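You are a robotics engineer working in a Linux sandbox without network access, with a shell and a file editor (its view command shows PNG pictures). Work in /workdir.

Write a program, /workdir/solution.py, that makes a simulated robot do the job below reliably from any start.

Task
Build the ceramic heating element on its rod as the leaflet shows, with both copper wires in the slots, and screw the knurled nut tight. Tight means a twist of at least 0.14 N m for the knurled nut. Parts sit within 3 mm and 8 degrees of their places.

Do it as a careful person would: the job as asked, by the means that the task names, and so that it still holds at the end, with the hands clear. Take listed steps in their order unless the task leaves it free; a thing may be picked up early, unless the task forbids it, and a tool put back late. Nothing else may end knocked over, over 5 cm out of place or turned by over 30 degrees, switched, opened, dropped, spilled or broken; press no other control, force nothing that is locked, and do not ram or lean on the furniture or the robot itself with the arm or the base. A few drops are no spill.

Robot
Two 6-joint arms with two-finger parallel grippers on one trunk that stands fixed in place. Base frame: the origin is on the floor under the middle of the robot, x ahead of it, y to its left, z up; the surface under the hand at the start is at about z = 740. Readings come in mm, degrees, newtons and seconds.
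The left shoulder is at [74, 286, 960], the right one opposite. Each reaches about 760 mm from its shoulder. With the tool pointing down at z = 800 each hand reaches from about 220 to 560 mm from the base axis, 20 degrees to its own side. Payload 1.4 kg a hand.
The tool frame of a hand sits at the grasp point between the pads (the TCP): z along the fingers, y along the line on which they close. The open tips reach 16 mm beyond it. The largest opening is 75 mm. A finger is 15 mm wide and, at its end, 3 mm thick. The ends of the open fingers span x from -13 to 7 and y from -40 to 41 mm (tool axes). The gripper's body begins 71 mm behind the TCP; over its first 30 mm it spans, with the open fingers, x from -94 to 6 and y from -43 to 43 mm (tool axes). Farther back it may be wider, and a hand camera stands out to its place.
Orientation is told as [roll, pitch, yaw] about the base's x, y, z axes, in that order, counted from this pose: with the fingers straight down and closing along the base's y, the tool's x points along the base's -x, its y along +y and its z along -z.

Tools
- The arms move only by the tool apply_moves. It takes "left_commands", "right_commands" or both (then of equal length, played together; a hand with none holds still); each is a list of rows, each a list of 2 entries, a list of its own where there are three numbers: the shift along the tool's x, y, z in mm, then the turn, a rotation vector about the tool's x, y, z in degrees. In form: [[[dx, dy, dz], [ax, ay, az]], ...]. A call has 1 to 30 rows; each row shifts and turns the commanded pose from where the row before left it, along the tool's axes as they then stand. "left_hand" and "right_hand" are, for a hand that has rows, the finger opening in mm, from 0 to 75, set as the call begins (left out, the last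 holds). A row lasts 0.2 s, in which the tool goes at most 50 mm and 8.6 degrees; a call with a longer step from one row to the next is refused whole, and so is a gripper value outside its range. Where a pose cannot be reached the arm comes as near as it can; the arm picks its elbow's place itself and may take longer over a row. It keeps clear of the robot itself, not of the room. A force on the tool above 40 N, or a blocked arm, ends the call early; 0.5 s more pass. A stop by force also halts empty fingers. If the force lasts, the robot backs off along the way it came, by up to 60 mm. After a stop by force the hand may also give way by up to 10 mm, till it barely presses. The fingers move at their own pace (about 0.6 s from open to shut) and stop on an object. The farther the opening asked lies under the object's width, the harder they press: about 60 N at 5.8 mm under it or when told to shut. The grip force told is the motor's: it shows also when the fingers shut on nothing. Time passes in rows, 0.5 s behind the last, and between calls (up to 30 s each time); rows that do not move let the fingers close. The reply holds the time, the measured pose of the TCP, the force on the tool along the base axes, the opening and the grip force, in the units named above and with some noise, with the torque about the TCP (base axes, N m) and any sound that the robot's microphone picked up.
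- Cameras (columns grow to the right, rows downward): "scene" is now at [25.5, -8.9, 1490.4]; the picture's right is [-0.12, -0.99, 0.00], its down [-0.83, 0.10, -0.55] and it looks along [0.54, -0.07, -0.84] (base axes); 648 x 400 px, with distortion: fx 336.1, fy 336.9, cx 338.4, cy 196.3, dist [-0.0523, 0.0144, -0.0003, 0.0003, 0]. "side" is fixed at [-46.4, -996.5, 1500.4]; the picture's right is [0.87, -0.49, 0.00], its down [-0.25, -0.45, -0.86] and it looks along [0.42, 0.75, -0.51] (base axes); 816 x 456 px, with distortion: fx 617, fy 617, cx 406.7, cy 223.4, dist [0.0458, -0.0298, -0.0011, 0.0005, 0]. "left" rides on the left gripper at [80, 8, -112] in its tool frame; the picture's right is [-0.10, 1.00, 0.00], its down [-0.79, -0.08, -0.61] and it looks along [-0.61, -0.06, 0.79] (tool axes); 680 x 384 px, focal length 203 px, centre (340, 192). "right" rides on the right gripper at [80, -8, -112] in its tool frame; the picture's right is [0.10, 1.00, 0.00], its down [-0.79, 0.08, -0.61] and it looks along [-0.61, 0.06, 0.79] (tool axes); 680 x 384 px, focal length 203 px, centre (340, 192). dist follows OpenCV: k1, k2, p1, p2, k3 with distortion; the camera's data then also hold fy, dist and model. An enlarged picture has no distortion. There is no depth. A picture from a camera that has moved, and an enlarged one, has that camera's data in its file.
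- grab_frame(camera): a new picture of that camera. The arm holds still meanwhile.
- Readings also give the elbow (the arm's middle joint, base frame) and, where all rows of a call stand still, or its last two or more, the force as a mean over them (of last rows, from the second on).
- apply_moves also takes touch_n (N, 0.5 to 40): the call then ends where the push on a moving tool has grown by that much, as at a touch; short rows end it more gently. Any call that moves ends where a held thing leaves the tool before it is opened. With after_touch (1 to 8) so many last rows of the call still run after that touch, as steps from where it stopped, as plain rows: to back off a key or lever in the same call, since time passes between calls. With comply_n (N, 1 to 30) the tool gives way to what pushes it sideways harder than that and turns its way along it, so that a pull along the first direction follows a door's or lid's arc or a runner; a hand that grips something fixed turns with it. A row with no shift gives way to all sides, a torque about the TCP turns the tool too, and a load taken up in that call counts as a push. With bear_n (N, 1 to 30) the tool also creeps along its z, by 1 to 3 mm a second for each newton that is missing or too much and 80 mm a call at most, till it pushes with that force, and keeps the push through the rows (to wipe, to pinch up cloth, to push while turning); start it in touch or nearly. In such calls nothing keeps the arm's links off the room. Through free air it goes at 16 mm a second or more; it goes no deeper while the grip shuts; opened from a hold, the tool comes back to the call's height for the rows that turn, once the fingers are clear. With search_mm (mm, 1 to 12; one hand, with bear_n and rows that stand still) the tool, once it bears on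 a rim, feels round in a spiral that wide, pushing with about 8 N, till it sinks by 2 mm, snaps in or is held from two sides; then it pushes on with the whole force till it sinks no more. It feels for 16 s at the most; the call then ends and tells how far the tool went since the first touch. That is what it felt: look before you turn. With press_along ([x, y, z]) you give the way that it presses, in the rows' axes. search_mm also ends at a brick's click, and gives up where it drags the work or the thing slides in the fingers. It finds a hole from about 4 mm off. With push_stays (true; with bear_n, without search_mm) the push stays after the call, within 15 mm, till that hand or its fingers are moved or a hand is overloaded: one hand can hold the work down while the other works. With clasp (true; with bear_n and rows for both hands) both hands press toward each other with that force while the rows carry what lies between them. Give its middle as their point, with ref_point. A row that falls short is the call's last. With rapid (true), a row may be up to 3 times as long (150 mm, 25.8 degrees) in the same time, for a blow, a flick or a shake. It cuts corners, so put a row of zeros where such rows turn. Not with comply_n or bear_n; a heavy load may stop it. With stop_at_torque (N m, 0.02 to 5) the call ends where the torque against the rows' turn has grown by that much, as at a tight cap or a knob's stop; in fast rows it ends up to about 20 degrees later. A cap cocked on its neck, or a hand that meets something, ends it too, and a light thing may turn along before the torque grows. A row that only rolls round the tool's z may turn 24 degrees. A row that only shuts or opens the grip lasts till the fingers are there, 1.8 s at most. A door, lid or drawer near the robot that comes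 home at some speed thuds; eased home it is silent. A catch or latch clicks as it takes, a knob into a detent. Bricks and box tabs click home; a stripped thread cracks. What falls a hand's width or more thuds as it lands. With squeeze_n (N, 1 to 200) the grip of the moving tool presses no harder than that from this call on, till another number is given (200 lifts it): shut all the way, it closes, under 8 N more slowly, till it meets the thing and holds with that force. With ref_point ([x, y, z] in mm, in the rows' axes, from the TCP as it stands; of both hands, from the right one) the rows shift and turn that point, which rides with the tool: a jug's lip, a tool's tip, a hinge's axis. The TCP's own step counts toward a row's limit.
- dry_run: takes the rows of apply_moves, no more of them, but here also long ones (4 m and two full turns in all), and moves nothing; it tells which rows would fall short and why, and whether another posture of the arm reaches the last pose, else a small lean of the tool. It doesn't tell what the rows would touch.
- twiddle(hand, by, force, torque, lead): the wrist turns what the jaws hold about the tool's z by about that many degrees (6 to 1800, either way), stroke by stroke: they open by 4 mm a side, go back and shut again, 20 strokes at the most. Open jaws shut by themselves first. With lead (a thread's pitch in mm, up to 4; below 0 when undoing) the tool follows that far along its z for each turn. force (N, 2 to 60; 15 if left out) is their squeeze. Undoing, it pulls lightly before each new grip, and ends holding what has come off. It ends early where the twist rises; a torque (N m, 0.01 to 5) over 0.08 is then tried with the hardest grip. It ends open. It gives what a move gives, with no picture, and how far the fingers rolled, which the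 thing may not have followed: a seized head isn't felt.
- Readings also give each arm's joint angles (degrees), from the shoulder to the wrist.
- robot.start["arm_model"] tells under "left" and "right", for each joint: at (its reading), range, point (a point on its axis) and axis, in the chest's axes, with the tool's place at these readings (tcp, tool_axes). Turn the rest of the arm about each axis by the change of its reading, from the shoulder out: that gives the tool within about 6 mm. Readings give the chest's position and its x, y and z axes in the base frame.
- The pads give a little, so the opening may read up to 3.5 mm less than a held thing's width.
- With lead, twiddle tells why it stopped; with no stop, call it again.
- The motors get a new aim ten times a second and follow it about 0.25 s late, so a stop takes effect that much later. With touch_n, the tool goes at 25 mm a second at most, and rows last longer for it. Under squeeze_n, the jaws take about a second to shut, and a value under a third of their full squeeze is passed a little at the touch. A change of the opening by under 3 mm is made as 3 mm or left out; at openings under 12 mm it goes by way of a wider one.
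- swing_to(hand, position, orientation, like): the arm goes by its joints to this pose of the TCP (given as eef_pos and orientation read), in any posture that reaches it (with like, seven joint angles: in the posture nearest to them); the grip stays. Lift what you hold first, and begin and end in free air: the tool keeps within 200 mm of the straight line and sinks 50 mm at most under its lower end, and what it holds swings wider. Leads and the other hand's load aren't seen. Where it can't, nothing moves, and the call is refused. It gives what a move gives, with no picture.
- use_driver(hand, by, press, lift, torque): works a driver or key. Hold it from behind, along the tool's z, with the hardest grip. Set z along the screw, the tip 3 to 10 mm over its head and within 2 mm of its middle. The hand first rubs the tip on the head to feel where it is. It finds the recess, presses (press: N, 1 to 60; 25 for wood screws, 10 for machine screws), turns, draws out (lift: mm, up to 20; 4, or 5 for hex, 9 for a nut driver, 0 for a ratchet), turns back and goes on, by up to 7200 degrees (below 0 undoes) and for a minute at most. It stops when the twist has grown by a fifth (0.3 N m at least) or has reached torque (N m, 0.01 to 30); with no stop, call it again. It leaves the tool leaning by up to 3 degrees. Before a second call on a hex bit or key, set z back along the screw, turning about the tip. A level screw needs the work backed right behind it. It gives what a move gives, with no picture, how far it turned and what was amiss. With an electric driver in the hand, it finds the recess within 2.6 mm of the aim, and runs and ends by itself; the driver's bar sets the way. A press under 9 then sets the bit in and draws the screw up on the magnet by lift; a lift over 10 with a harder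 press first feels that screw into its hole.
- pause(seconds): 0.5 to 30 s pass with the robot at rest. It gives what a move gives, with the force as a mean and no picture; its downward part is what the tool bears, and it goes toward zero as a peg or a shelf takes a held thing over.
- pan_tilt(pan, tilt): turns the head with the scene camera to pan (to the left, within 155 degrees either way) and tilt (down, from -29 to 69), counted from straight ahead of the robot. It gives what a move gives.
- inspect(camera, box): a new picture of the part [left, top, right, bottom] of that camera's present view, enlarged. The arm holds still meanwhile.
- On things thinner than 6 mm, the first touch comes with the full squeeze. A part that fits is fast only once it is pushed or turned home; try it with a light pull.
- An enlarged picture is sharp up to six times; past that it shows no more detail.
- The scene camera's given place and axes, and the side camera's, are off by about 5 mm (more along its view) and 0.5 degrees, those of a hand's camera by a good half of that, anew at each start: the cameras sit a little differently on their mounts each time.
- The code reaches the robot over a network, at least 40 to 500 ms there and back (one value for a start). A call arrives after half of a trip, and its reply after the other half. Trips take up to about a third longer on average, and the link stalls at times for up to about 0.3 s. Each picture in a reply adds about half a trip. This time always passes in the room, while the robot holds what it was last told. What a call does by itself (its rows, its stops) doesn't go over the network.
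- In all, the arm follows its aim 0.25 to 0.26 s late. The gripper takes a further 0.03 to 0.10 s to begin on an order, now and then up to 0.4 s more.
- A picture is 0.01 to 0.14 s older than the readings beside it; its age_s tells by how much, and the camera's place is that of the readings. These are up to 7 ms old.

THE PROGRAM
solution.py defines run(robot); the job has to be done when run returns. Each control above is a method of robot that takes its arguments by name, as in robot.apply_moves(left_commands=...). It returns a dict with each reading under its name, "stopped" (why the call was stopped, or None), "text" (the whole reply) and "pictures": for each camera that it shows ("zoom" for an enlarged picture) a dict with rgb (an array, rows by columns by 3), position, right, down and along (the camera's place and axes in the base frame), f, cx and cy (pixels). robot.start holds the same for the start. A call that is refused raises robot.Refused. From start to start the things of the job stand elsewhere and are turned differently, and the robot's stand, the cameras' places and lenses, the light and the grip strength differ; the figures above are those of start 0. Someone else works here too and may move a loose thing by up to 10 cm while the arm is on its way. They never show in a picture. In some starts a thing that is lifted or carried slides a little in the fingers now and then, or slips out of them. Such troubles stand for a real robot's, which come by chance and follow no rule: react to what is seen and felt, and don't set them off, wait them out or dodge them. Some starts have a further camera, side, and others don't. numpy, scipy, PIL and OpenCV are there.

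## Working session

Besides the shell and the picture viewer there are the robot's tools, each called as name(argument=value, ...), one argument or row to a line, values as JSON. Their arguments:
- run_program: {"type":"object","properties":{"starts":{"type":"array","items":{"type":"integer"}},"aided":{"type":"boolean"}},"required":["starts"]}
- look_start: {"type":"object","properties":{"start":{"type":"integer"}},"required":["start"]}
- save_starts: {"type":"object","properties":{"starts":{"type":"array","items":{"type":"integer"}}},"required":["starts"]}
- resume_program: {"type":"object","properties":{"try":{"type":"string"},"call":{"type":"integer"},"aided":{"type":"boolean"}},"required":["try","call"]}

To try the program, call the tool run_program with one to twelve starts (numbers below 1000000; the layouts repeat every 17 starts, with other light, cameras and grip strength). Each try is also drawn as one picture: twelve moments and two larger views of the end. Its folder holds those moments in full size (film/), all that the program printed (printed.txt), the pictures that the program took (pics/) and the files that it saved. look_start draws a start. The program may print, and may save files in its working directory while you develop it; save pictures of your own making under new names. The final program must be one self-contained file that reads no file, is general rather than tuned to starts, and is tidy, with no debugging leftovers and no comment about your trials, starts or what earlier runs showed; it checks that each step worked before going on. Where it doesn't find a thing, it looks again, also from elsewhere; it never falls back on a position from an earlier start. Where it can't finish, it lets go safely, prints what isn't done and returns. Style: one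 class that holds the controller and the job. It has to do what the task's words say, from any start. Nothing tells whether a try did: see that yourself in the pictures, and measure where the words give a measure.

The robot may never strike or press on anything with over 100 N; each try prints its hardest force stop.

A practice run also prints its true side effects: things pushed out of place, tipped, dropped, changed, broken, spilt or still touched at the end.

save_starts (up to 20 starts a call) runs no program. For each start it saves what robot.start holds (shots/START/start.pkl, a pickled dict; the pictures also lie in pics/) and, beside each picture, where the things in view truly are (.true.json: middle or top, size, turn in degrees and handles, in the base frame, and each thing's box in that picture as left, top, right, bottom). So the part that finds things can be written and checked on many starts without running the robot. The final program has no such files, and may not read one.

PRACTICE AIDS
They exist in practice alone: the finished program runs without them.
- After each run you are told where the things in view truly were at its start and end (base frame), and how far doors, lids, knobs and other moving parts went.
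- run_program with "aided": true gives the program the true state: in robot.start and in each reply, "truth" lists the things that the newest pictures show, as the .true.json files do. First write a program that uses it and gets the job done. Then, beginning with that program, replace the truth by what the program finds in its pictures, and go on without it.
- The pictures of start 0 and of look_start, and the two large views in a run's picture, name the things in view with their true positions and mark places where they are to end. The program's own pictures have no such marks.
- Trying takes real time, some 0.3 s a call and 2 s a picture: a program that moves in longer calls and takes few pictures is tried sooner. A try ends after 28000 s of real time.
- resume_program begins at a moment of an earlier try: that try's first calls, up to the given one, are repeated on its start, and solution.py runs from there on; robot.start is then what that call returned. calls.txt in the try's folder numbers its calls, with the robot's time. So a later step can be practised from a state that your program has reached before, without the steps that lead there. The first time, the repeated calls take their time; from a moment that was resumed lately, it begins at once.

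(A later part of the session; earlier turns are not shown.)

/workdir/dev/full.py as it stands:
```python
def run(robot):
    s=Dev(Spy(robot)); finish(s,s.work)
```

```bash
cd /workdir; wc -l dev/p[0-9]_*.py dev/spy.py dev/full.py; cat mk.sh; cat dev/p1_geom.py
```

```text
   76 dev/p1_geom.py
   68 dev/p2_arm.py
  388 dev/p3_vision.py
  236 dev/p4_control.py
  107 dev/p5_survey.py
  338 dev/p6_stack.py
  125 dev/p7_nut.py
    9 dev/p9_run.py
   95 dev/spy.py
    2 dev/full.py
 1444 total
cat dev/p[0-9]_*.py dev/spy.py "$@" > solution.py
from functools import partial
from itertools import product
from types import SimpleNamespace as Record

import cv2
import numpy as np
from scipy.spatial.transform import Rotation

UP = np.array([0.0, 0.0, 1.0])


# ---------------------------------------------------------------- poses

def turn(degrees):
    """Rotation matrix of a rotation vector in degrees."""
    return cv2.Rodrigues(np.radians(np.asarray(degrees, float)))[0]


def turn_of(matrix):
    """Rotation vector in degrees of a rotation matrix."""
    return Rotation.from_matrix(matrix[:3, :3]).as_rotvec(degrees=True)


def frame(origin=(0, 0, 0), axes=None):
    """4 x 4 pose from a place and a rotation matrix."""
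    pose = np.eye(4)
    pose[:3, 3] = origin
    if axes is not None:
        pose[:3, :3] = axes
    return pose


def inverse(pose):
    return frame(-pose[:3, :3].T @ pose[:3, 3], pose[:3, :3].T)


def place(pose, points):
    return np.asarray(points, float) @ pose[:3, :3].T + pose[:3, 3]


def nudged(pose, shift=(0, 0, 0), degrees=(0, 0, 0)):
    """The pose shifted, and turned about its own origin, along the base axes."""
    return frame(pose[:3, 3] + shift, turn(degrees) @ pose[:3, :3])


def difference(pose, other):
    """Shift and turn (base axes) that lead from `other` to `pose`."""
    return np.r_[pose[:3, 3] - other[:3, 3], turn_of(pose[:3, :3] @ other[:3, :3].T)]


def length(vector):
    return np.linalg.norm(vector, axis=-1)


def unit(vector):
    return vector / np.maximum(length(vector), 1e-9)[..., None]


def angle(a, b):
    return np.degrees(np.arccos(np.clip(unit(a) @ unit(b), -1, 1)))


def swing(a, b):
    """Shortest rotation that takes direction a to direction b."""
    axis = np.cross(a, b)
    if length(axis) < 1e-9:
        axis = np.cross(a, [0.6, 0.8, 0.0])
    return turn(unit(axis) * angle(a, b))


def heading(vector):
    return np.degrees(np.arctan2(vector[1], vector[0]))


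def wrapped(degrees, period=360.0):
    return (degrees + period / 2) % period - period / 2
```

```bash
cd /workdir; cat dev/p2_arm.py dev/p3_vision.py
```

```text
def tool_axes(yaw, lean):
    """Axes of a tool that points down, leaned forward along the heading `yaw`."""
    return turn([0, 0, yaw]) @ turn([0, -lean, 0]) @ np.diag([-1.0, 1.0, -1.0])


def route(corners, pace):
    """Poses along straight lines through `corners`, at most `pace` mm and 8 degrees apart."""
    poses = []
    for start, end in zip(corners, corners[1:]):
        way = difference(end, start)
        count = int(max(length(way[:3]) / pace, length(way[3:]) / 8)) + 1
        poses += [nudged(start, way[:3] * i / count, way[3:] * i / count) for i in range(1, count + 1)]
    return poses


# ---------------------------------------------------------------- arms

def arm_of(model, chest):
    """Kinematic data, in the base frame, of the joints that can move."""
    limits = np.array(model["range"], float)
    used = limits[:, 1] > limits[:, 0]
    axes = Rotation.from_matrix(np.array(model["tool_axes"]).T).as_matrix()
    return Record(used=used, limits=limits[used], rest=np.array(model["at"])[used],
                  points=place(chest, model["point"])[used],
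                  axes=unit(np.array(model["axis"])[used] @ chest[:3, :3].T),
                  tool=chest @ frame(model["tcp"], axes))


def chain(arm, joints):
    """Tool poses, joint axes and joint points for rows of joint angles."""
    joints = np.atleast_2d(joints)
    link = np.tile(np.eye(4), (len(joints), 1, 1))
    axes, points = [], []
    for axis, point, moved in zip(arm.axes, arm.points, np.radians(joints - arm.rest).T):
        axes.append(link[:, :3, :3] @ axis)
        points.append(link[:, :3, :3] @ point + link[:, :3, 3])
        step = np.tile(np.eye(4), (len(joints), 1, 1))
        step[:, :3, :3] = Rotation.from_rotvec(moved[:, None] * axis).as_matrix()
        step[:, :3, 3] = point - step[:, :3, :3] @ point
        link = link @ step
    return link @ arm.tool, np.stack(axes, 1), np.stack(points, 1)


def solve(arm, poses):
    """Joint angles for each pose, and how many degrees they stay clear of their limits.

    The clearance is negative for a pose that is out of reach.
    """
    poses = np.reshape(poses, (-1, 4, 4))
    wrist = poses[:, :3, 3] - 150 * poses[:, :3, 2] - arm.points[0]
    joints = np.tile([0.0, 25.0, 100.0, 20.0, 90.0, 0.0], (len(poses), 1))
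    joints[:, 0] = np.degrees(np.arctan2(wrist[:, 1], wrist[:, 0]))
    for _ in range(20):
        tool, axes, points = chain(arm, joints)
        twist = Rotation.from_matrix(poses[:, :3, :3] @ tool[:, :3, :3].transpose(0, 2, 1))
        error = np.hstack([poses[:, :3, 3] - tool[:, :3, 3], 200 * twist.as_rotvec()])
        if length(error).max() < 0.01:
            break
        slopes = np.dstack([np.cross(axes, tool[:, None, :3, 3] - points), 200 * axes])
        normal = slopes @ slopes.transpose(0, 2, 1) + 20 * np.eye(6)
        step = np.degrees(np.linalg.solve(normal, slopes @ error[..., None])[..., 0])
        joints += step / np.maximum(1, np.abs(step).max(1, keepdims=True) / 25)
        joints = np.clip(joints, *arm.limits.T)
    low = arm.limits[:, 0] + [0, 0, STRETCHED_ELBOW, 0, 0, 0]
    room = np.minimum(joints - low, arm.limits[:, 1] - joints).min(1)
    return joints, np.where(length(error) < 0.5, room, -99)


# ---------------------------------------------------------------- shapes

SLOT_HALF_ANGLE = np.radians(15.0)
SLOT_FLOOR = 10.3
ROD_LENGTH = 136.0
ROD_RADIUS = 2.9
WIRE_OFFSET = 13.78
WIRE_RADIUS = 1.56
WIRE_DROP = 33.8
THREAD_LENGTH = 21.8
HEAD_HEIGHT = 162.0
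POST_HEIGHT = 9.0
BOARD = np.array([270.0, 130.0, 12.0])
TABLE_HEIGHT = 740.0


def solid(profile, rims=None, slots=False, windows=False, at=(0, 0, 0)):
    """A turned body. `profile` holds (radius, z) from top to bottom; `rims` are its sharp edges.

    A body without any only hides what lies behind it.
    """
    return Record(profile=np.array(profile, float), slots=slots, windows=windows,
                  rims=range(len(profile)) if rims is None else rims, at=np.array(at, float))


def kind_of(name, height, radius, colour, body, flips=True, waist=0.0):
    """A kind of part. One that `flips` may go on the rod with either face up; it is held at its `waist`."""
    return Record(name=name, height=height, radius=radius, tint=np.array(colour), model=[body], slots=body.slots,
                  flips=flips, waist=waist)


SPACER = kind_of("cold spacer", 22, 18.0, (0.0, 0.02),
                 solid([(3.6, 11), (18, 11), (18, -11), (3.6, -11)], slots=True))
BOBBIN = kind_of("wound bobbin", 28, 18.0, (0.08, 0.23),
                 solid([(3.6, 14), (18, 14), (18, -14), (3.6, -14)], slots=True, windows=True))
DISC = kind_of("end disc", 12, 18.0, (0.48, 0.3),
               solid([(3.55, 6), (14.1, 6), (18, 1.9), (18, -6), (3.55, -6)]), False)
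WASHER = kind_of("thick washer", 4, 11.0, (0.0, 0.0),
                 solid([(4.3, 2), (10.7, 2), (11, 1.7), (11, -1.7), (10.7, -2), (4.3, -2)], range(4)))
NUT = kind_of("knurled nut", 14, 13.0, (0.19, 0.74),
              solid([(3.3, 7), (11.85, 7), (12.7, 6.1), (12.7, -2.75), (11.85, -3.2), (7.05, -3.2), (7.05, -6.9),
                     (3.3, -6.9)], (0, 1, 2, 3, 6, 7)), False, 1.7)
COVERED_DISC = DISC.model + [solid([(0, 10.3), (12, 10.3), (12, 5.9), (0, 5.9)], ())]
ORDER = [SPACER, BOBBIN, BOBBIN, BOBBIN, DISC, WASHER, NUT]
KINDS = [SPACER, BOBBIN, DISC, WASHER, NUT]
FLIP = frame(axes=turn([180, 0, 0]))


def extent(kind, pose):
    """How far a part in this pose reaches sideways, and up or down, from its middle."""
    cosine = min(1.0, abs(pose[2, 2]))
    sine, half = np.sqrt(1 - cosine ** 2), kind.height / 2
    return np.hypot(kind.radius, half * sine), half * cosine + kind.radius * sine


def head_model(bare):
    """The top `bare` mm of the rod and its wires. The origin is the rod's tip, the wires lie on x."""
    levels = [0, -1.65, -min(THREAD_LENGTH, bare - 0.1), -bare]
    rod = solid([(0, 0), *zip([2.0] + [ROD_RADIUS] * 3, levels), (0, -bare)],
                (1, 3) if bare > THREAD_LENGTH + 2 else (1,))
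    if bare < WIRE_DROP + 10:
        return [rod]
    wire = [(0, -WIRE_DROP), (0.7, -WIRE_DROP), (WIRE_RADIUS, -WIRE_DROP - 1.7), (WIRE_RADIUS, -bare), (0, -bare)]
    return [rod] + [solid(wire, (1,), at=(side * WIRE_OFFSET, 0, 0)) for side in (1, -1)]


def bare_rod(stacked):
    """How much of the rod stands free above the first so many parts."""
    return ROD_LENGTH - sum(kind.height for kind in ORDER[:stacked])


def stack_model(stacked):
    """The free end of the rod, and below it the topmost wide part."""
    count = min(stacked, ORDER.index(WASHER))
    top = ORDER[count - 1]
    bodies = COVERED_DISC if count < stacked else top.model if count else []
    middle = -UP * (bare_rod(count) + top.height / 2)
    return head_model(bare_rod(stacked)) + [solid(body.profile, body.rims, body.slots, at=middle) for body in bodies]


def inside(body, points):
    local = points - body.at
    radius, z = np.hypot(local[..., 0], local[..., 1]), local[..., 2]
    wall = body.profile[1:-1][::-1]
    outer = np.interp(z, wall[:, 1] + np.arange(len(wall)) * 1e-6, wall[:, 0])
    hit = (z > wall[0, 1] + 0.05) & (z < wall[-1, 1] - 0.05)
    hit &= (radius < outer - 0.05) & (radius > body.profile[:, 0].min() + 0.05)
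    if body.slots:
        beside = np.abs(local[..., 1]) > np.abs(local[..., 0]) * np.tan(SLOT_HALF_ANGLE) + 0.05
        hit &= (radius < SLOT_FLOOR - 0.05) | beside
    return hit


def polar(radius, phi, z):
    return np.array([radius * np.cos(phi), radius * np.sin(phi), z])


def segment(start, end, count):
    """Points and tangents along a straight edge."""
    share = (np.arange(count)[:, None] + 0.5) / count
    return np.hstack([start + (end - start) * share, np.tile(unit(end - start), (count, 1))])


def arc(radius, z, first, last, count):
    """Points and tangents along a level arc."""
    phi = first + (last - first) * (np.arange(count) + 0.5) / count
    return np.c_[radius * np.cos(phi), radius * np.sin(phi), np.full(count, z), -np.sin(phi), np.cos(phi), 0 * phi]


def fixed_edges(body):
    """The sharp edges of a body."""
    found, half = [], SLOT_HALF_ANGLE
    for radius, z in body.profile[list(body.rims)]:
        if not (body.slots and radius > SLOT_FLOOR):
            found.append(arc(radius, z, 0, 2 * np.pi, max(24, int(6.3 * radius))))
            continue
        for middle in (0, np.pi):
            found.append(arc(radius, z, middle + half, middle + np.pi - half, 45))
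            found.append(arc(SLOT_FLOOR, z, middle - half, middle + half, 5))
            found += [segment(polar(SLOT_FLOOR, phi, z), polar(radius, phi, z), 7)
                      for phi in (middle - half, middle + half)]
    radius, top, bottom = body.profile[:, 0].max(), body.profile[0, 1], body.profile[-1, 1]
    if body.slots:
        found += [segment(polar(radius, phi, top), polar(radius, phi, bottom), int(top - bottom))
                  for phi in (-half, half, np.pi - half, np.pi + half)]
    if body.windows:
        for middle in np.radians([45, 90, 135, 225, 270, 315]):
            found += [segment(polar(radius, phi, 11.8), polar(radius, phi, -11.8), 10)
                      for phi in (middle - 0.12, middle + 0.12)]
            found += [arc(radius, z, middle - 0.08, middle + 0.08, 2) for z in (11.8, -11.8)]
    return np.vstack(found)


def edges(body, eye):
    """Sharp edges and silhouettes of a body as seen from `eye`: rows of point and tangent."""
    if not hasattr(body, "sharp"):
        body.sharp = fixed_edges(body)
    found, eye = [body.sharp], eye - body.at
    for (r1, z1), (r2, z2) in zip(body.profile[1:-2], body.profile[2:-1]):
        if z1 - z2 < 1.2:
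            continue
        cosine = (r1 + (r2 - r1) * (eye[2] - z1) / (z2 - z1)) / length(eye[:2])
        for side in (1, -1) if abs(cosine) < 0.98 else ():
            phi = np.arctan2(eye[1], eye[0]) + side * np.arccos(cosine)
            if not (body.slots and abs(np.sin(phi)) < np.sin(SLOT_HALF_ANGLE)):
                found.append(segment(polar(r1, phi, z1), polar(r2, phi, z2), int(np.clip(z1 - z2, 8, 70))))
    return np.vstack(found) + np.r_[body.at, 0, 0, 0]


# ---------------------------------------------------------------- fitting shapes to pictures

RAY_STEPS = np.array([0.3, 0.7, 1.3, 2, 3, 4.5, 6, 8, 10, 13, 16, 20, 24, 28, 33, 39, 46])
FAINT_EDGE = 0.04
SEEN = 0.42


def view_of(picture):
    left, _, right = np.linalg.svd(np.array([picture["right"], picture["down"], picture["along"]], float))
    rgb = picture["rgb"].astype(np.float32)
    return Record(eye=np.array(picture["position"], float), axes=left @ right, f=picture["f"],
                  centre=np.array([picture["cx"], picture["cy"]]) - 0.5, size=np.array(rgb.shape[1::-1]),
                  rgb=cv2.GaussianBlur(rgb, (0, 0), 0.8), fields={}, screens=[])


def project(view, points):
    local = (points - view.eye) @ view.axes.T
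    return view.centre + view.f * local[..., :2] / local[..., 2:]


def ray(view, pixels):
    plane = (np.asarray(pixels, float) - view.centre) / view.f
    return unit(plane @ view.axes[:2] + view.axes[2])


def outline(view, model, pose):
    """The model's edge points that the view shows: their places, pixels and picture normals."""
    eye = place(inverse(pose), view.eye)
    found = np.vstack([edges(body, eye) for body in model if len(body.rims)])
    sight = found[:, None, :3] + unit(eye - found[:, :3])[:, None] * RAY_STEPS[:, None]
    hidden = np.any([inside(body, sight).any(1) for body in model], 0)
    for test, where in view.screens:
        hidden |= test(place(inverse(where) @ pose, sight)).any(1)
    points = place(pose, found[:, :3])
    pixels = project(view, points)
    along = unit(project(view, points + 0.05 * found[:, 3:] @ pose[:3, :3].T) - pixels)
    shown = ~hidden & np.all((pixels > 3) & (pixels < view.size - 4), 1)
    return points[shown], pixels[shown], along[shown, ::-1] * [-1, 1]


def nearest_edges(view, pixels, normals, reach):
    """Distance along each normal to the likeliest edge within `reach` pixels, and its weight."""
    steps = np.arange(-reach - 1, reach + 1.01, 0.5)
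    colours = 0
    for aside in (-2, 0, 2):
        spots = pixels[:, None] + steps[:, None] * normals[:, None] + aside * normals[:, None, ::-1] * [1, -1]
        colours = colours + cv2.remap(view.rgb, spots.astype(np.float32), None, cv2.INTER_LINEAR,
                                      borderMode=cv2.BORDER_REPLICATE) / 3
    slope = length(colours[:, 2:] - colours[:, :-2]) / (colours.mean((1, 2))[:, None] + 10)
    steps, middle = steps[2:-2], slope[:, 1:-1]
    merit = (middle >= slope[:, :-2]) & (middle > slope[:, 2:])
    merit = merit * np.sqrt(middle) * np.exp(-(steps / reach) ** 2)
    best, row = merit.argmax(1), np.arange(len(pixels))
    before, peak, after = slope[row, best], slope[row, best + 1], slope[row, best + 2]
    distance = steps[best] + 0.25 * (before - after) / np.minimum(before - 2 * peak + after, -1e-9)
    found = merit.max(1) > 0
    return np.where(found, distance, 0), found * peak ** 2 / (peak ** 2 + FAINT_EDGE ** 2)


def refine(view, model, pose, doubt, reaches=(8, 5, 3, 2, 2, 2)):
    """Fit the pose to the edges in the view.

    `doubt` tells how far it may be off: in mm, in degrees and, where that differs, in mm of depth.
    """
    spring, expected = np.diag(10 / np.repeat(doubt[:2], 3) ** 2), pose
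    sight = unit(pose[:3, 3] - view.eye)
    spring[:3, :3] += np.outer(sight, sight) * (10 / doubt[2 % len(doubt)] ** 2 - spring[0, 0])
    for reach in reaches:
        points, pixels, normals = outline(view, model, pose)
        if len(points) < 20:
            return Record(pose=pose, score=0.0)
        local = (points - view.eye) @ view.axes.T
        depth = local[:, 2:]
        pull = np.hstack([normals, -(normals * local[:, :2]).sum(1, keepdims=True) / depth])
        pull = pull * view.f / depth @ view.axes
        slopes = np.hstack([pull, np.radians(np.cross(points - pose[:3, 3], pull))])
        distance, weight = nearest_edges(view, pixels, normals, reach)
        step, back = np.zeros(6), spring @ difference(expected, pose)
        for slack in reach * np.array([0.8, 0.8, 0.5, 0.5, 0.5, 0.5]):
            trust = weight / (1 + ((distance - slopes @ step) / slack) ** 2) ** 2
            step = np.linalg.solve(slopes.T * trust @ slopes + spring, slopes.T @ (trust * distance) + back)
        pose = nudged(pose, step[:3], step[3:])
    return Record(pose=pose, score=float(np.mean(weight * np.exp(-(distance - slopes @ step) ** 2))))


def edge_field(view, shrink):
    """Strength and doubled direction of the picture's edges, at a reduced size."""
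    if shrink not in view.fields:
        level = np.log(view.rgb + 10)
        gx, gy = cv2.Sobel(level, -1, 1, 0) / 8, cv2.Sobel(level, -1, 0, 1) / 8
        xx, yy, xy = (gx * gx).sum(2), (gy * gy).sum(2), (gx * gy).sum(2)
        field = np.dstack([xx - yy, 2 * xy]) / (xx + yy + FAINT_EDGE ** 2)[..., None]
        view.fields[shrink] = cv2.GaussianBlur(field, (0, 0), 0.8 * shrink)[::shrink, ::shrink]
    return view.fields[shrink]


def sweep(view, model, pose, reach, shrink=2):
    """Slide the model's outline up to `reach` mm across the picture, to where it lies on edges."""
    _, pixels, normals = outline(view, model, pose)
    if len(pixels) < 20:
        return Record(pose=pose, score=0.0)
    margin = int(reach * view.f / length(pose[:3, 3] - view.eye) / shrink) + 1
    cells = np.round(pixels / shrink).astype(int)
    low, high = cells.min(0), cells.max(0) + 1
    pattern = np.zeros((*(high - low)[::-1], 2), np.float32)
    doubled = np.c_[normals[:, 0] ** 2 - normals[:, 1] ** 2, 2 * normals[:, 0] * normals[:, 1]]
    np.add.at(pattern, tuple((cells - low).T[::-1]), doubled / len(cells))
    field = np.pad(edge_field(view, shrink), ((margin, margin), (margin, margin), (0, 0)))
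    window = field[low[1]:high[1] + 2 * margin, low[0]:high[0] + 2 * margin]
    _, score, _, at = cv2.minMaxLoc(cv2.matchTemplate(window, pattern, cv2.TM_CCORR))
    aim = ray(view, project(view, pose[:3, 3]) + (np.array(at) - margin) * shrink)
    about_eye = frame(view.eye, swing(pose[:3, 3] - view.eye, aim)) @ frame(-view.eye)
    return Record(pose=about_eye @ pose, score=score)


def score_of(fit):
    return fit.score


def locate(view, model, guesses, reach, doubt, tries=3, merit=score_of):
    """Best fit of the model within `reach` mm of any of the guessed poses."""
    swept = []
    for guess in guesses:
        sight = guess[:3, 3] - view.eye
        count = min(3, int(min(reach, 2 * doubt[2 % len(doubt)]) / length(sight) / 0.04 + 0.5))
        swept += [sweep(view, model, nudged(guess, sight * 0.04 * k), reach) for k in range(-count, count + 1)]
    swept.sort(key=lambda fit: -fit.score)
    return max((refine(view, model, fit.pose, doubt) for fit in swept[:tries]), key=merit)


def keep_turn(kind, pose, earlier):
    """A round part's turn about its axis cannot be seen: it keeps the one it had."""
    if kind.slots:
        return pose
    return frame(pose[:3, 3], swing(earlier[:3, 2], pose[:3, 2]) @ earlier[:3, :3])


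# ---------------------------------------------------------------- searching the table

WOOD = np.array([0.19, 0.29])
MAP_CELL = 2.0
MAP = np.mgrid[220:820:MAP_CELL, -560:560:MAP_CELL, 0:1][..., 0].transpose(1, 2, 0)


def tint(rgb):
    """A colour without its brightness: the log ratios of red to green and of green to blue."""
    level = np.log(rgb + 6.0)
    return level[..., :2] - level[..., 1:]


def shows(view, point, margin):
    """Whether the view shows the point with `margin` mm to spare all round."""
    depth, pixel = (point - view.eye) @ view.axes[2], project(view, point)
    return depth > 0 and min(*pixel, *(view.size - pixel)) > margin * view.f / depth


def colours_at(view, points):
    pixels = project(view, points).astype(np.float32)
    return cv2.remap(view.rgb, pixels, None, cv2.INTER_LINEAR, borderMode=cv2.BORDER_REPLICATE)


def stain(view, kind, pose):
    """The share of a part in this pose that the view shows in another colour than the part's."""
    rings = np.array([arc(radius - 1.8, z - 1.2 * np.sign(z), 0, 2 * np.pi, 40)[:, :3]
                      for radius, z in kind.model[0].profile if radius > 10])
    return np.mean(np.interp(length(tint(colours_at(view, place(pose, rings))) - kind.tint), [0.12, 0.3], [0, 1]))


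def has_tint(view, kind, spot, reach):
    """Whether a patch of the part's colour lies within `reach` mm of `spot`."""
    steps = np.linspace(-reach, reach, 25)
    patch = spot + steps[:, None, None] * view.axes[0] + steps[:, None] * view.axes[1]
    return np.sum(length(tint(colours_at(view, patch)) - kind.tint) < 0.13) > 20


def find_board(view):
    """Pose of the board's top, with x along its length and y away from the robot; or None."""
    places = MAP + UP * (TABLE_HEIGHT + BOARD[2])
    wood = np.uint8(length(cv2.GaussianBlur(tint(colours_at(view, places)), (0, 0), 1) - WOOD) < 0.13)
    for shaping, size in ((cv2.MORPH_OPEN, 3), (cv2.MORPH_CLOSE, 15), (cv2.MORPH_OPEN, 31)):
        wood = cv2.morphologyEx(wood, shaping, np.ones((size, size)))
    for contour in cv2.findContours(wood, cv2.RETR_EXTERNAL, cv2.CHAIN_APPROX_SIMPLE)[0]:
        corners = places[0, 0] + MAP_CELL * np.c_[cv2.boxPoints(cv2.minAreaRect(contour))[:, ::-1], np.zeros(4)]
        sides = sorted(np.diff(corners[:3], axis=0), key=length, reverse=True)
        if np.abs(length(sides) - 2 * BOARD[:2]).max() < 30:
            return frame(corners.mean(0), turn([0, 0, wrapped(heading(sides[1]), 180) - 90]))
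    return None


def round_spots(view):
    """Places where edges close round something of a part's size, the plainest first."""
    places = MAP + UP * (TABLE_HEIGHT + 25)
    gx, gy = np.gradient(np.log(colours_at(view, places) + 10), axis=(0, 1))
    field = ((gx + 1j * gy) ** 2).sum(2) / ((gx * gx + gy * gy).sum(2) + FAINT_EDGE ** 2)
    x, y = MAP_CELL * np.mgrid[-16:17, -16:17]
    phi, roundness = np.arctan2(y, x), 0
    for radius in (11, 13, 16, 19, 22):
        sectors = []
        for middle in np.radians(np.arange(0, 360, 60)):
            weight = np.exp(-((np.hypot(x, y) - radius) / 2.5) ** 2) * np.maximum(0, np.cos(phi - middle)) ** 2
            sectors.append(cv2.filter2D(field.real, -1, weight * np.cos(2 * phi) / weight.sum())
                           + cv2.filter2D(field.imag, -1, weight * np.sin(2 * phi) / weight.sum()))
        roundness = np.maximum(roundness, np.sort(sectors, 0)[:4].mean(0))
    peaks = (roundness > 0.12) & (roundness == cv2.dilate(roundness, np.ones((17, 17))))
    return [spot for spot in places[peaks][np.argsort(-roundness[peaks])] if shows(view, spot, 0)]


def stances(kind, tilts):
    """Turns that put a part's axis at these angles from where it was."""
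    return [frame(axes=turn([0, 0, bearing]) @ turn([0, tilt, 0]) @ turn([0, 0, spin - bearing]))
            for tilt in tilts for bearing in range(0, 360 if tilt % 180 else 1, 30)
            for spin in range(0, 180 if kind.slots else 1, 36 if tilt else 20)]


def likeness(view, kind, fit):
    """How well edges and colour bear out a fit: about 0.7 for the part itself, under 0.5 for other things."""
    agreement = sweep(view, kind.model, fit.pose, 0, 1).score
    return (fit.score + agreement) / 2 + 0.15 * (kind is NUT) - 0.5 * stain(view, kind, fit.pose)


def best_stance(view, kind, pose, tilts, reach):
    """Best fit of a part within `reach` mm of the pose, and tilted from it by one of `tilts`."""
    guesses, merit = [pose @ stance for stance in stances(kind, tilts)], partial(likeness, view, kind)
    fit = locate(view, kind.model, guesses, reach, (10, 15, 3), 8 if kind.slots else 30, merit)
    return Record(kind=kind, pose=fit.pose, score=merit(fit))


def recognise(view, kind, spot, reach):
    """Best fit of a part within `reach` mm of `spot`, however it may lie."""
    standing = best_stance(view, kind, frame(spot), (0,), reach)
    if standing.score > 0.7:
        return standing
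    tilts = (20,) if kind is WASHER else (25, 45, 67, 90) if kind.flips else (25, 45, 67, 90, 115, 145, 180)
    lying = best_stance(view, kind, frame(spot), tilts, reach)
    if lying.score > 0.3:
        lying = max(lying, best_stance(view, kind, lying.pose, (0, 18), 6), key=score_of)
    return standing if standing.score > lying.score - 0.04 else lying
```

```bash
cd /workdir; cat dev/p4_control.py dev/p5_survey.py
```

```text
# ---------------------------------------------------------------- the robot and the kit, in mm and degrees

HANDS = ("left", "right")
SIDE = {"left": 1, "right": -1}
STRETCHED_ELBOW = 25.0
TREMBLE = np.array([0.9, 2.0, -1.8, 1.8, 1.3, 1.0])
SHOULDER_PLAY = 1.1
SAG_LIMIT = np.array([8.0, 8.0, 14.0, 2.5, 2.5, 2.5])

# Balls that fill one finger and the gripper's body: x, y (of a finger: beyond its pad), z, radius.
FINGER = np.array([(6, 1.5, 15, 1.4), (-4, 1.5, 15, 1.4), (4, 3, 3, 3), (-14, 3, 3, 3), (2, 6, -12, 5),
                   (-26, 6, -12, 5), (-1, 10, -30, 9), (-40, 10, -30, 9), (-5, 14, -55, 13), (-80, 14, -55, 13)])
BODY = np.array([(x, y, -86, 17) for x in (-80, -44, -8) for y in (-29, 0, 29)]
                + [(-44, 0, -125, 34), (-44, 0, -175, 36), (-44, 0, -225, 45),
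                   (10, 0, -122, 6), (35, 0, -122, 6), (60, 0, -122, 6), (85, 0, -119, 20)])
GRIP_POINTS = [(3, 0, 10), (4, 0, 12), (5, 0, 14)]
NUT_HOLD = frame(NUT.waist * UP, tool_axes(0, 46)) @ frame(-np.array(GRIP_POINTS[0]))
NUT_STROKE = 96.0
TIGHT_TWIST = 0.28  # N m: twice what the task asks for, as the reading includes some friction
REGRASP_COST = 7.0
ATTEMPTS = 9


def other(hand):
    return HANDS[hand == "left"]


def above(tool, height):
    """The tool drawn upward in the plane of its fingers."""
    return nudged(tool, height * unit(UP - tool[2, 1] * tool[:3, 1]))


def spin(degrees):
    return frame(axes=turn([0, 0, degrees]))


def rows_for(poses):
    """The steps from each pose to the next, as the robot takes them."""
    steps = [inverse(start) @ end for start, end in zip(poses, poses[1:])]
    return [[step[:3, 3].tolist(), turn_of(step).tolist()] for step in steps]


class Job:
    """Drives the robot and builds the heating element."""

    def __init__(self, robot):
        self.robot = robot
        self.readings = start = robot.start
        chest = frame(start["chest position"], np.array(start["chest axes"]).T)
        self.arms = {hand: arm_of(start["arm_model"][hand], chest) for hand in HANDS}
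        self.aim = {hand: self.tool(hand) for hand in HANDS}
        self.sag = {hand: np.zeros(6) for hand in HANDS}
        self.lenses = {name: view_of(start["pictures"][name]) for name in ("scene", *HANDS)}
        self.mounts = {hand: inverse(self.tool(hand)) @ frame(self.lenses[hand].eye, self.lenses[hand].axes.T)
                       for hand in HANDS}
        self.head = None
        self.head_seen_by = {}
        self.loose = []
        self.posts = []
        self.not_found = []
        self.failed_grasps = []
        self.load = None
        self.stacked = 0
        self.tight = False

    # ------------------------------------------------------------ readings and motion

    def call(self, control, **arguments):
        reply = getattr(self.robot, control)(**arguments)
        if "left_eef_pos" in reply:
            self.readings = reply
        return reply

    def tool(self, hand):
        """The tool's pose as it is read."""
        axes = Rotation.from_euler("xyz", self.readings[hand + "_orientation"], degrees=True).as_matrix()
        return frame(self.readings[hand + "_eef_pos"], axes @ tool_axes(0, 0))

    def gap(self, hand):
        return self.readings[hand + "_finger_gap"]

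    def outward(self, hand, point):
        """Heading from the hand's shoulder to a point."""
        return heading(point - self.arms[hand].points[0])

    def follow(self, hand, poses, opening=None, **options):
        """Lead the commanded pose through `poses`, one a row. Gives the reason if the arm was stopped."""
        if opening is not None:
            options[hand + "_hand"] = float(opening)
        for first in range(0, len(poses), 30):
            leg = [self.aim[hand], *poses[first:first + 30]]
            stopped = self.call("apply_moves", **{hand + "_commands": rows_for(leg)}, **options)["stopped"]
            self.aim[hand] = self.tool(hand) if stopped else leg[-1]
            if stopped:
                return stopped
        return None

    def lead(self, hand, poses, **options):
        """Like `follow`, where a stop is a setback."""
        stopped = self.follow(hand, poses, **options)
        if stopped:
            raise RuntimeError(stopped)

    def move(self, hand, *poses, pace=35.0, **options):
        """Go along straight lines through `poses`, at `pace` mm a row."""
        self.lead(hand, route([self.aim[hand], *poses], pace), **options)

    def can_reach(self, hand, *poses):
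        rows = rows_for([self.aim[hand], *poses])
        return "short" not in self.call("dry_run", **{hand + "_commands": rows})["text"]

    def ease(self, hand, pose, rows=14):
        """Go a short way while the joints tremble less and less, which undoes their friction."""
        arm = self.arms[hand]
        start, end = solve(arm, [self.aim[hand], pose])[0]
        count = np.arange(rows + 1)[:, None]
        middle = end + (start - end) * np.maximum(0, 1 - (count + 1) / 3)
        self.lead(hand, chain(arm, middle + TREMBLE * (1 - count / rows) * (-1) ** count)[0])

    def approach(self, hand, pose, gain=0.7):
        """One eased step that brings the read pose to `pose`, allowing for the arm's sag."""
        sag = self.sag[hand]
        target = nudged(pose, -sag[:3], -sag[3:])
        way = difference(target, self.aim[hand])
        if length(way[:3]) > 20 or length(way[3:]) > 5:
            self.move(hand, target, pace=12)
        self.ease(hand, target)
        error = difference(self.tool(hand), pose)
        sag[:] = np.clip(sag + gain * error, -SAG_LIMIT, SAG_LIMIT)
        return error

    def settle(self, hand, pose, level, height):
        """Bring the read pose to within about `level` mm sideways and `height` mm in height of `pose`."""
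        for attempt in range(7):
            error = self.approach(hand, pose, 0.6)
            slack = 1 + 0.15 * attempt
            if length(error[:2]) < level * slack and abs(error[2]) < height * slack:
                return True
        return False

    def dip(self, hand, depth, play=SHOULDER_PLAY):
        """Lower the tool by the shoulder alone: the other joints' friction then keeps it from swerving."""
        arm = self.arms[hand]
        joints = np.tile(solve(arm, self.aim[hand])[0], (6, 1))
        radius = length((self.aim[hand][:3, 3] - chain(arm, joints[0])[2][0, 1])[:2])
        joints[:, 1] += np.linspace(0.7 * play, play + np.degrees(depth / radius), len(joints))
        self.lead(hand, chain(arm, joints)[0])

    def fingers(self, hand, opening, **options):
        self.follow(hand, [self.aim[hand]], opening, **options)

    def look(self, camera, middle, span):
        """An enlarged picture that shows `span` mm from top to bottom round the point `middle`."""
        lens = self.lenses[camera]
        if camera in HANDS:
            pose = self.tool(camera) @ self.mounts[camera]
            lens.eye, lens.axes = pose[:3, 3], pose[:3, :3].T
        depth = (middle - lens.eye) @ lens.axes[2]
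        stretch = length(middle - lens.eye) / depth
        half = lens.size / 2 * np.clip(span * stretch * lens.f / depth / lens.size[1], 1 / 6, 1)
        centre = np.clip(project(lens, middle), half, lens.size - half)
        reply = self.call("inspect", camera=camera, box=np.r_[centre - half, centre + half].tolist())
        view = view_of(reply["pictures"]["zoom"])
        if camera in HANDS:
            view.tool = frame(view.eye, view.axes.T) @ inverse(self.mounts[camera])
        return view

    # ------------------------------------------------------------ keeping clear of things

    def columns(self, ignore):
        """What stands on the table, as upright cylinders: the middle of each one's top, and its radius."""
        tip = self.head[:3, 3]
        levels = ((0, 4), (min(WIRE_DROP, bare_rod(self.stacked)), 18), (ROD_LENGTH, 34), (HEAD_HEIGHT - 10, 46))
        found = [(tip - UP * depth, radius) for depth, radius in levels]
        found += [(post, 12) for post in self.posts]
        for part in self.loose:
            if part is not ignore:
                wide, high = extent(part.kind, part.pose)
                found.append((part.pose[:3, 3] + high * UP, wide))
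        return found

    def distances(self, points, ignore=None):
        """Rough distance of each point from the table and from what stands on it."""
        local = place(inverse(self.head), points)
        height = local[..., 2] + HEAD_HEIGHT
        found = [height + BOARD[2], np.maximum((np.abs(local[..., :2]) - BOARD[:2]).max(-1), height)]
        for top, radius in self.columns(ignore):
            found.append(np.maximum(length(points[..., :2] - top[:2]) - radius, points[..., 2] - top[2]))
        return np.min(found, 0)

    def elbow_room(self, points):
        """How far each point stays within the space over the board; beyond it stand the leaflet and other things."""
        x, y, z = np.moveaxis(place(inverse(self.head), points) + [0, 0, HEAD_HEIGHT], -1, 0)
        return np.minimum(BOARD[0] + np.minimum(80 + 0.7 * z, 280) - np.abs(x), BOARD[1] + 50 + 0.5 * z - y)

    def clearance(self, poses, opening, ignore=None):
        """For each tool pose the room round the fingers' ends, round the rest of the gripper, and to the sides."""
        poses = np.reshape(poses, (-1, 4, 4))
        fingers = [(FINGER + [0, opening / 2, 0, 0]) * [1, side, 1, 1] for side in (1, -1)]
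        balls = np.vstack([*fingers, BODY])
        points = balls[:, :3] @ poses[:, :3, :3].transpose(0, 2, 1) + poses[:, None, :3, 3]
        room, around = self.distances(points, ignore) - balls[:, 3], self.elbow_room(points) - balls[:, 3]
        return room[:, balls[:, 2] > 0].min(1), room[:, balls[:, 2] <= 0].min(1), around.min(1)

    def rest_pose(self, hand):
        """A pose beside the robot that leaves the table in the scene camera's sight."""
        return frame(self.arms[hand].points[0] + [170, 70 * SIDE[hand], 80], tool_axes(15 * SIDE[hand], 15))

    def raised(self, hand, pose, height):
        """The pose lifted to `height`, and drawn in toward the arm as far as its reach demands."""
        inward = unit((self.arms[hand].points[0] - pose[:3, 3]) * [1, 1, 0])
        lift = max(0.0, height - pose[2, 3]) * UP
        options = [nudged(pose, lift + inward * back) for back in range(0, 200, 10)]
        return options[np.argmax(solve(self.arms[hand], options)[1] > 3)]

    def travel(self, hand, goal, opening=None):
        """Go from one free pose to another, over what lies between them."""
        start, arm, tip = self.aim[hand], self.arms[hand], self.head[2, 3]
        ways = [[self.raised(hand, start, height), self.raised(hand, goal, height)] for height in (tip - 70, tip + 65)]
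        yaw = self.outward(hand, self.head[:3, 3]) / 2
        near = frame(arm.points[0] * [1, 1, 0] + polar(340, np.radians(yaw), tip + 70), tool_axes(yaw, 35))
        ways.append([ways[1][0], near, ways[1][1]])
        for way in ways:
            poses = route(way, 15)
            if solve(arm, poses)[1].min() > 0 and np.min(self.clearance(poses, 75)[:2]) > 35:
                break
        self.move(hand, *way, goal, opening=opening)

    def park(self, hand):
        if length(difference(self.aim[hand], self.rest_pose(hand))[:3]) > 1:
            if self.head is None:
                self.move(hand, self.rest_pose(hand))
            else:
                self.travel(hand, self.rest_pose(hand))

    # ------------------------------------------------------------ finding the kit

    def face_table(self):
        """Take both hands out of the scene camera's way."""
        for hand in HANDS:
            self.park(hand)

    def find_head(self):
        """The head stands in the middle of the kit's board, with its wires along the board."""
        self.face_table()
        for pan, tilt in ((0, 55), (0, 45), (20, 55), (-20, 55)):
            self.call("pan_tilt", pan=pan, tilt=tilt)
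            self.lenses["scene"] = view_of(self.call("grab_frame", camera="scene")["pictures"]["scene"])
            board = find_board(self.look("scene", MAP.mean((0, 1)) + UP * TABLE_HEIGHT, 800))
            if board is not None:
                self.head = nudged(board, UP * HEAD_HEIGHT)
                self.head_seen_by = dict.fromkeys(HANDS, self.head)
                return
        raise RuntimeError("the kit's board is not in sight")

    def survey(self, wanted):
        """Find the loose parts. While the wanted kind does not show, look from other places too."""
        self.face_table()
        self.loose = []
        middle = self.head[:3, 3] - UP * HEAD_HEIGHT
        self.search("scene", self.look("scene", middle, 800))
        if not self.posts and not self.stacked:
            self.note_posts()
        for (back, aside), hand in product(((130, 190), (60, 110)), HANDS):
            if any(part.kind is wanted for part in self.loose):
                return
            self.park(other(hand))
            spot = self.head[:3, 3] + [-back, aside * SIDE[hand], 70]
            self.travel(hand, frame(spot, tool_axes(heading(middle - spot) / 2, 10)), 75)
            self.search(hand, self.look(hand, middle, 2000))

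    def missing(self, kind):
        """How many parts of this kind are neither on the rod nor known on the table."""
        return sum(due is kind for due in ORDER[self.stacked:]) - sum(part.kind is kind for part in self.loose)

    def is_taken(self, spot, margin):
        return any(length(part.pose[:2, 3] - spot[:2]) < part.kind.radius + margin for part in self.loose)

    def search(self, camera, overview):
        """Look closely at the overview's round spots until no part is missing."""
        views, doubtful = [], []
        margin = 6 if camera == "scene" else 25
        stack = place(self.head, np.outer(np.linspace(bare_rod(self.stacked), HEAD_HEIGHT, 20), -UP))
        for spot in round_spots(overview):
            kinds = [kind for kind in KINDS if self.missing(kind) > 0]
            hidden = length(np.cross(stack - overview.eye, unit(spot - overview.eye))).min() < 16 + margin
            if hidden or not kinds or self.is_taken(spot, margin) or self.elbow_room(spot) < -10 - margin:
                continue
            if not any(shows(view, spot, 42) for view in views):
                views.append(self.look(camera, spot, 180))
            view = next((view for view in views if shows(view, spot, 42)), views[-1])
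            fits = [recognise(view, kind, spot, 24) for kind in kinds if has_tint(view, kind, spot, 20)]
            if fits:
                part = max(fits, key=score_of)
                self.note_fit(view, part, spot)
                part.pose, part.camera = self.at_rest(part.kind, part.pose, view.eye), camera
                part.score -= 0.12 * sum(earlier.camera == camera and length(earlier.pose[:3, 3] - spot) < 35
                                         for earlier in self.not_found)
                if not self.is_taken(part.pose[:3, 3], margin):
                    (self.loose if part.score > 0.62 else doubtful).append(part)
        for part in sorted(doubtful, key=score_of, reverse=True):
            if part.score > 0.48 and self.missing(part.kind) > 0 and not self.is_taken(part.pose[:3, 3], margin):
                self.loose.append(part)

    def note_fit(self, *a): pass

    def at_rest(self, kind, pose, eye):
        """The pose moved along the line of sight until the part rests on the board, a post or the table."""
        if kind.flips and pose[2, 2] < 0:
            pose = pose @ FLIP
        level = abs(pose[2, 2]) > np.cos(np.radians(13))
        if level:
            pose = frame(pose[:3, 3], swing(pose[:3, 2], UP * np.sign(pose[2, 2])) @ pose[:3, :3])
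        sight, high = pose[:3, 3] - eye, extent(kind, pose)[1]
        on_table, on_board, on_post = (nudged(pose, sight * (TABLE_HEIGHT + ground + high - pose[2, 3]) / sight[2])
                                       for ground in (0, BOARD[2], BOARD[2] + POST_HEIGHT))
        beyond = (np.abs(place(inverse(self.head), on_board[:3, 3])[:2]) - BOARD[:2]).max()
        if beyond > (3 if level or abs(pose[2, 2]) < 0.2 else -15):
            return on_table
        return on_post if any(length(post[:2] - on_post[:2, 3]) < 8 for post in self.posts) else on_board

    def note_posts(self):
        """The disc and the washer wait on low posts."""
        for part in self.loose:
            if part.kind is DISC or part.kind is WASHER:
                sight = part.pose[:3, 3] - self.lenses["scene"].eye
                part.pose = nudged(part.pose, sight * POST_HEIGHT / sight[2])
                self.posts.append(part.pose[:3, 3])

    def is_on_rod(self, kind):
        """Whether the scene camera shows the part in the next place on the rod."""
        self.face_table()
        seat = self.head @ frame(UP * (kind.height / 2 - bare_rod(self.stacked) + 4 * (kind is NUT)))
        view = self.look("scene", seat[:3, 3], 150)
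        view.screens = [(partial(inside, head_model(bare_rod(self.stacked))[0]), self.head)]
        fit = best_stance(view, kind, seat, (0,), 22)
        offset = length(np.cross(fit.pose[:3, 3] - seat[:3, 3], unit(seat[:3, 3] - view.eye)))
        self.note_seat(view, fit, seat, offset)
        return fit.score > 0.45 and offset < 8.5 and fit.pose[2, 2] > 0.9

    def note_seat(self, *a): pass
```

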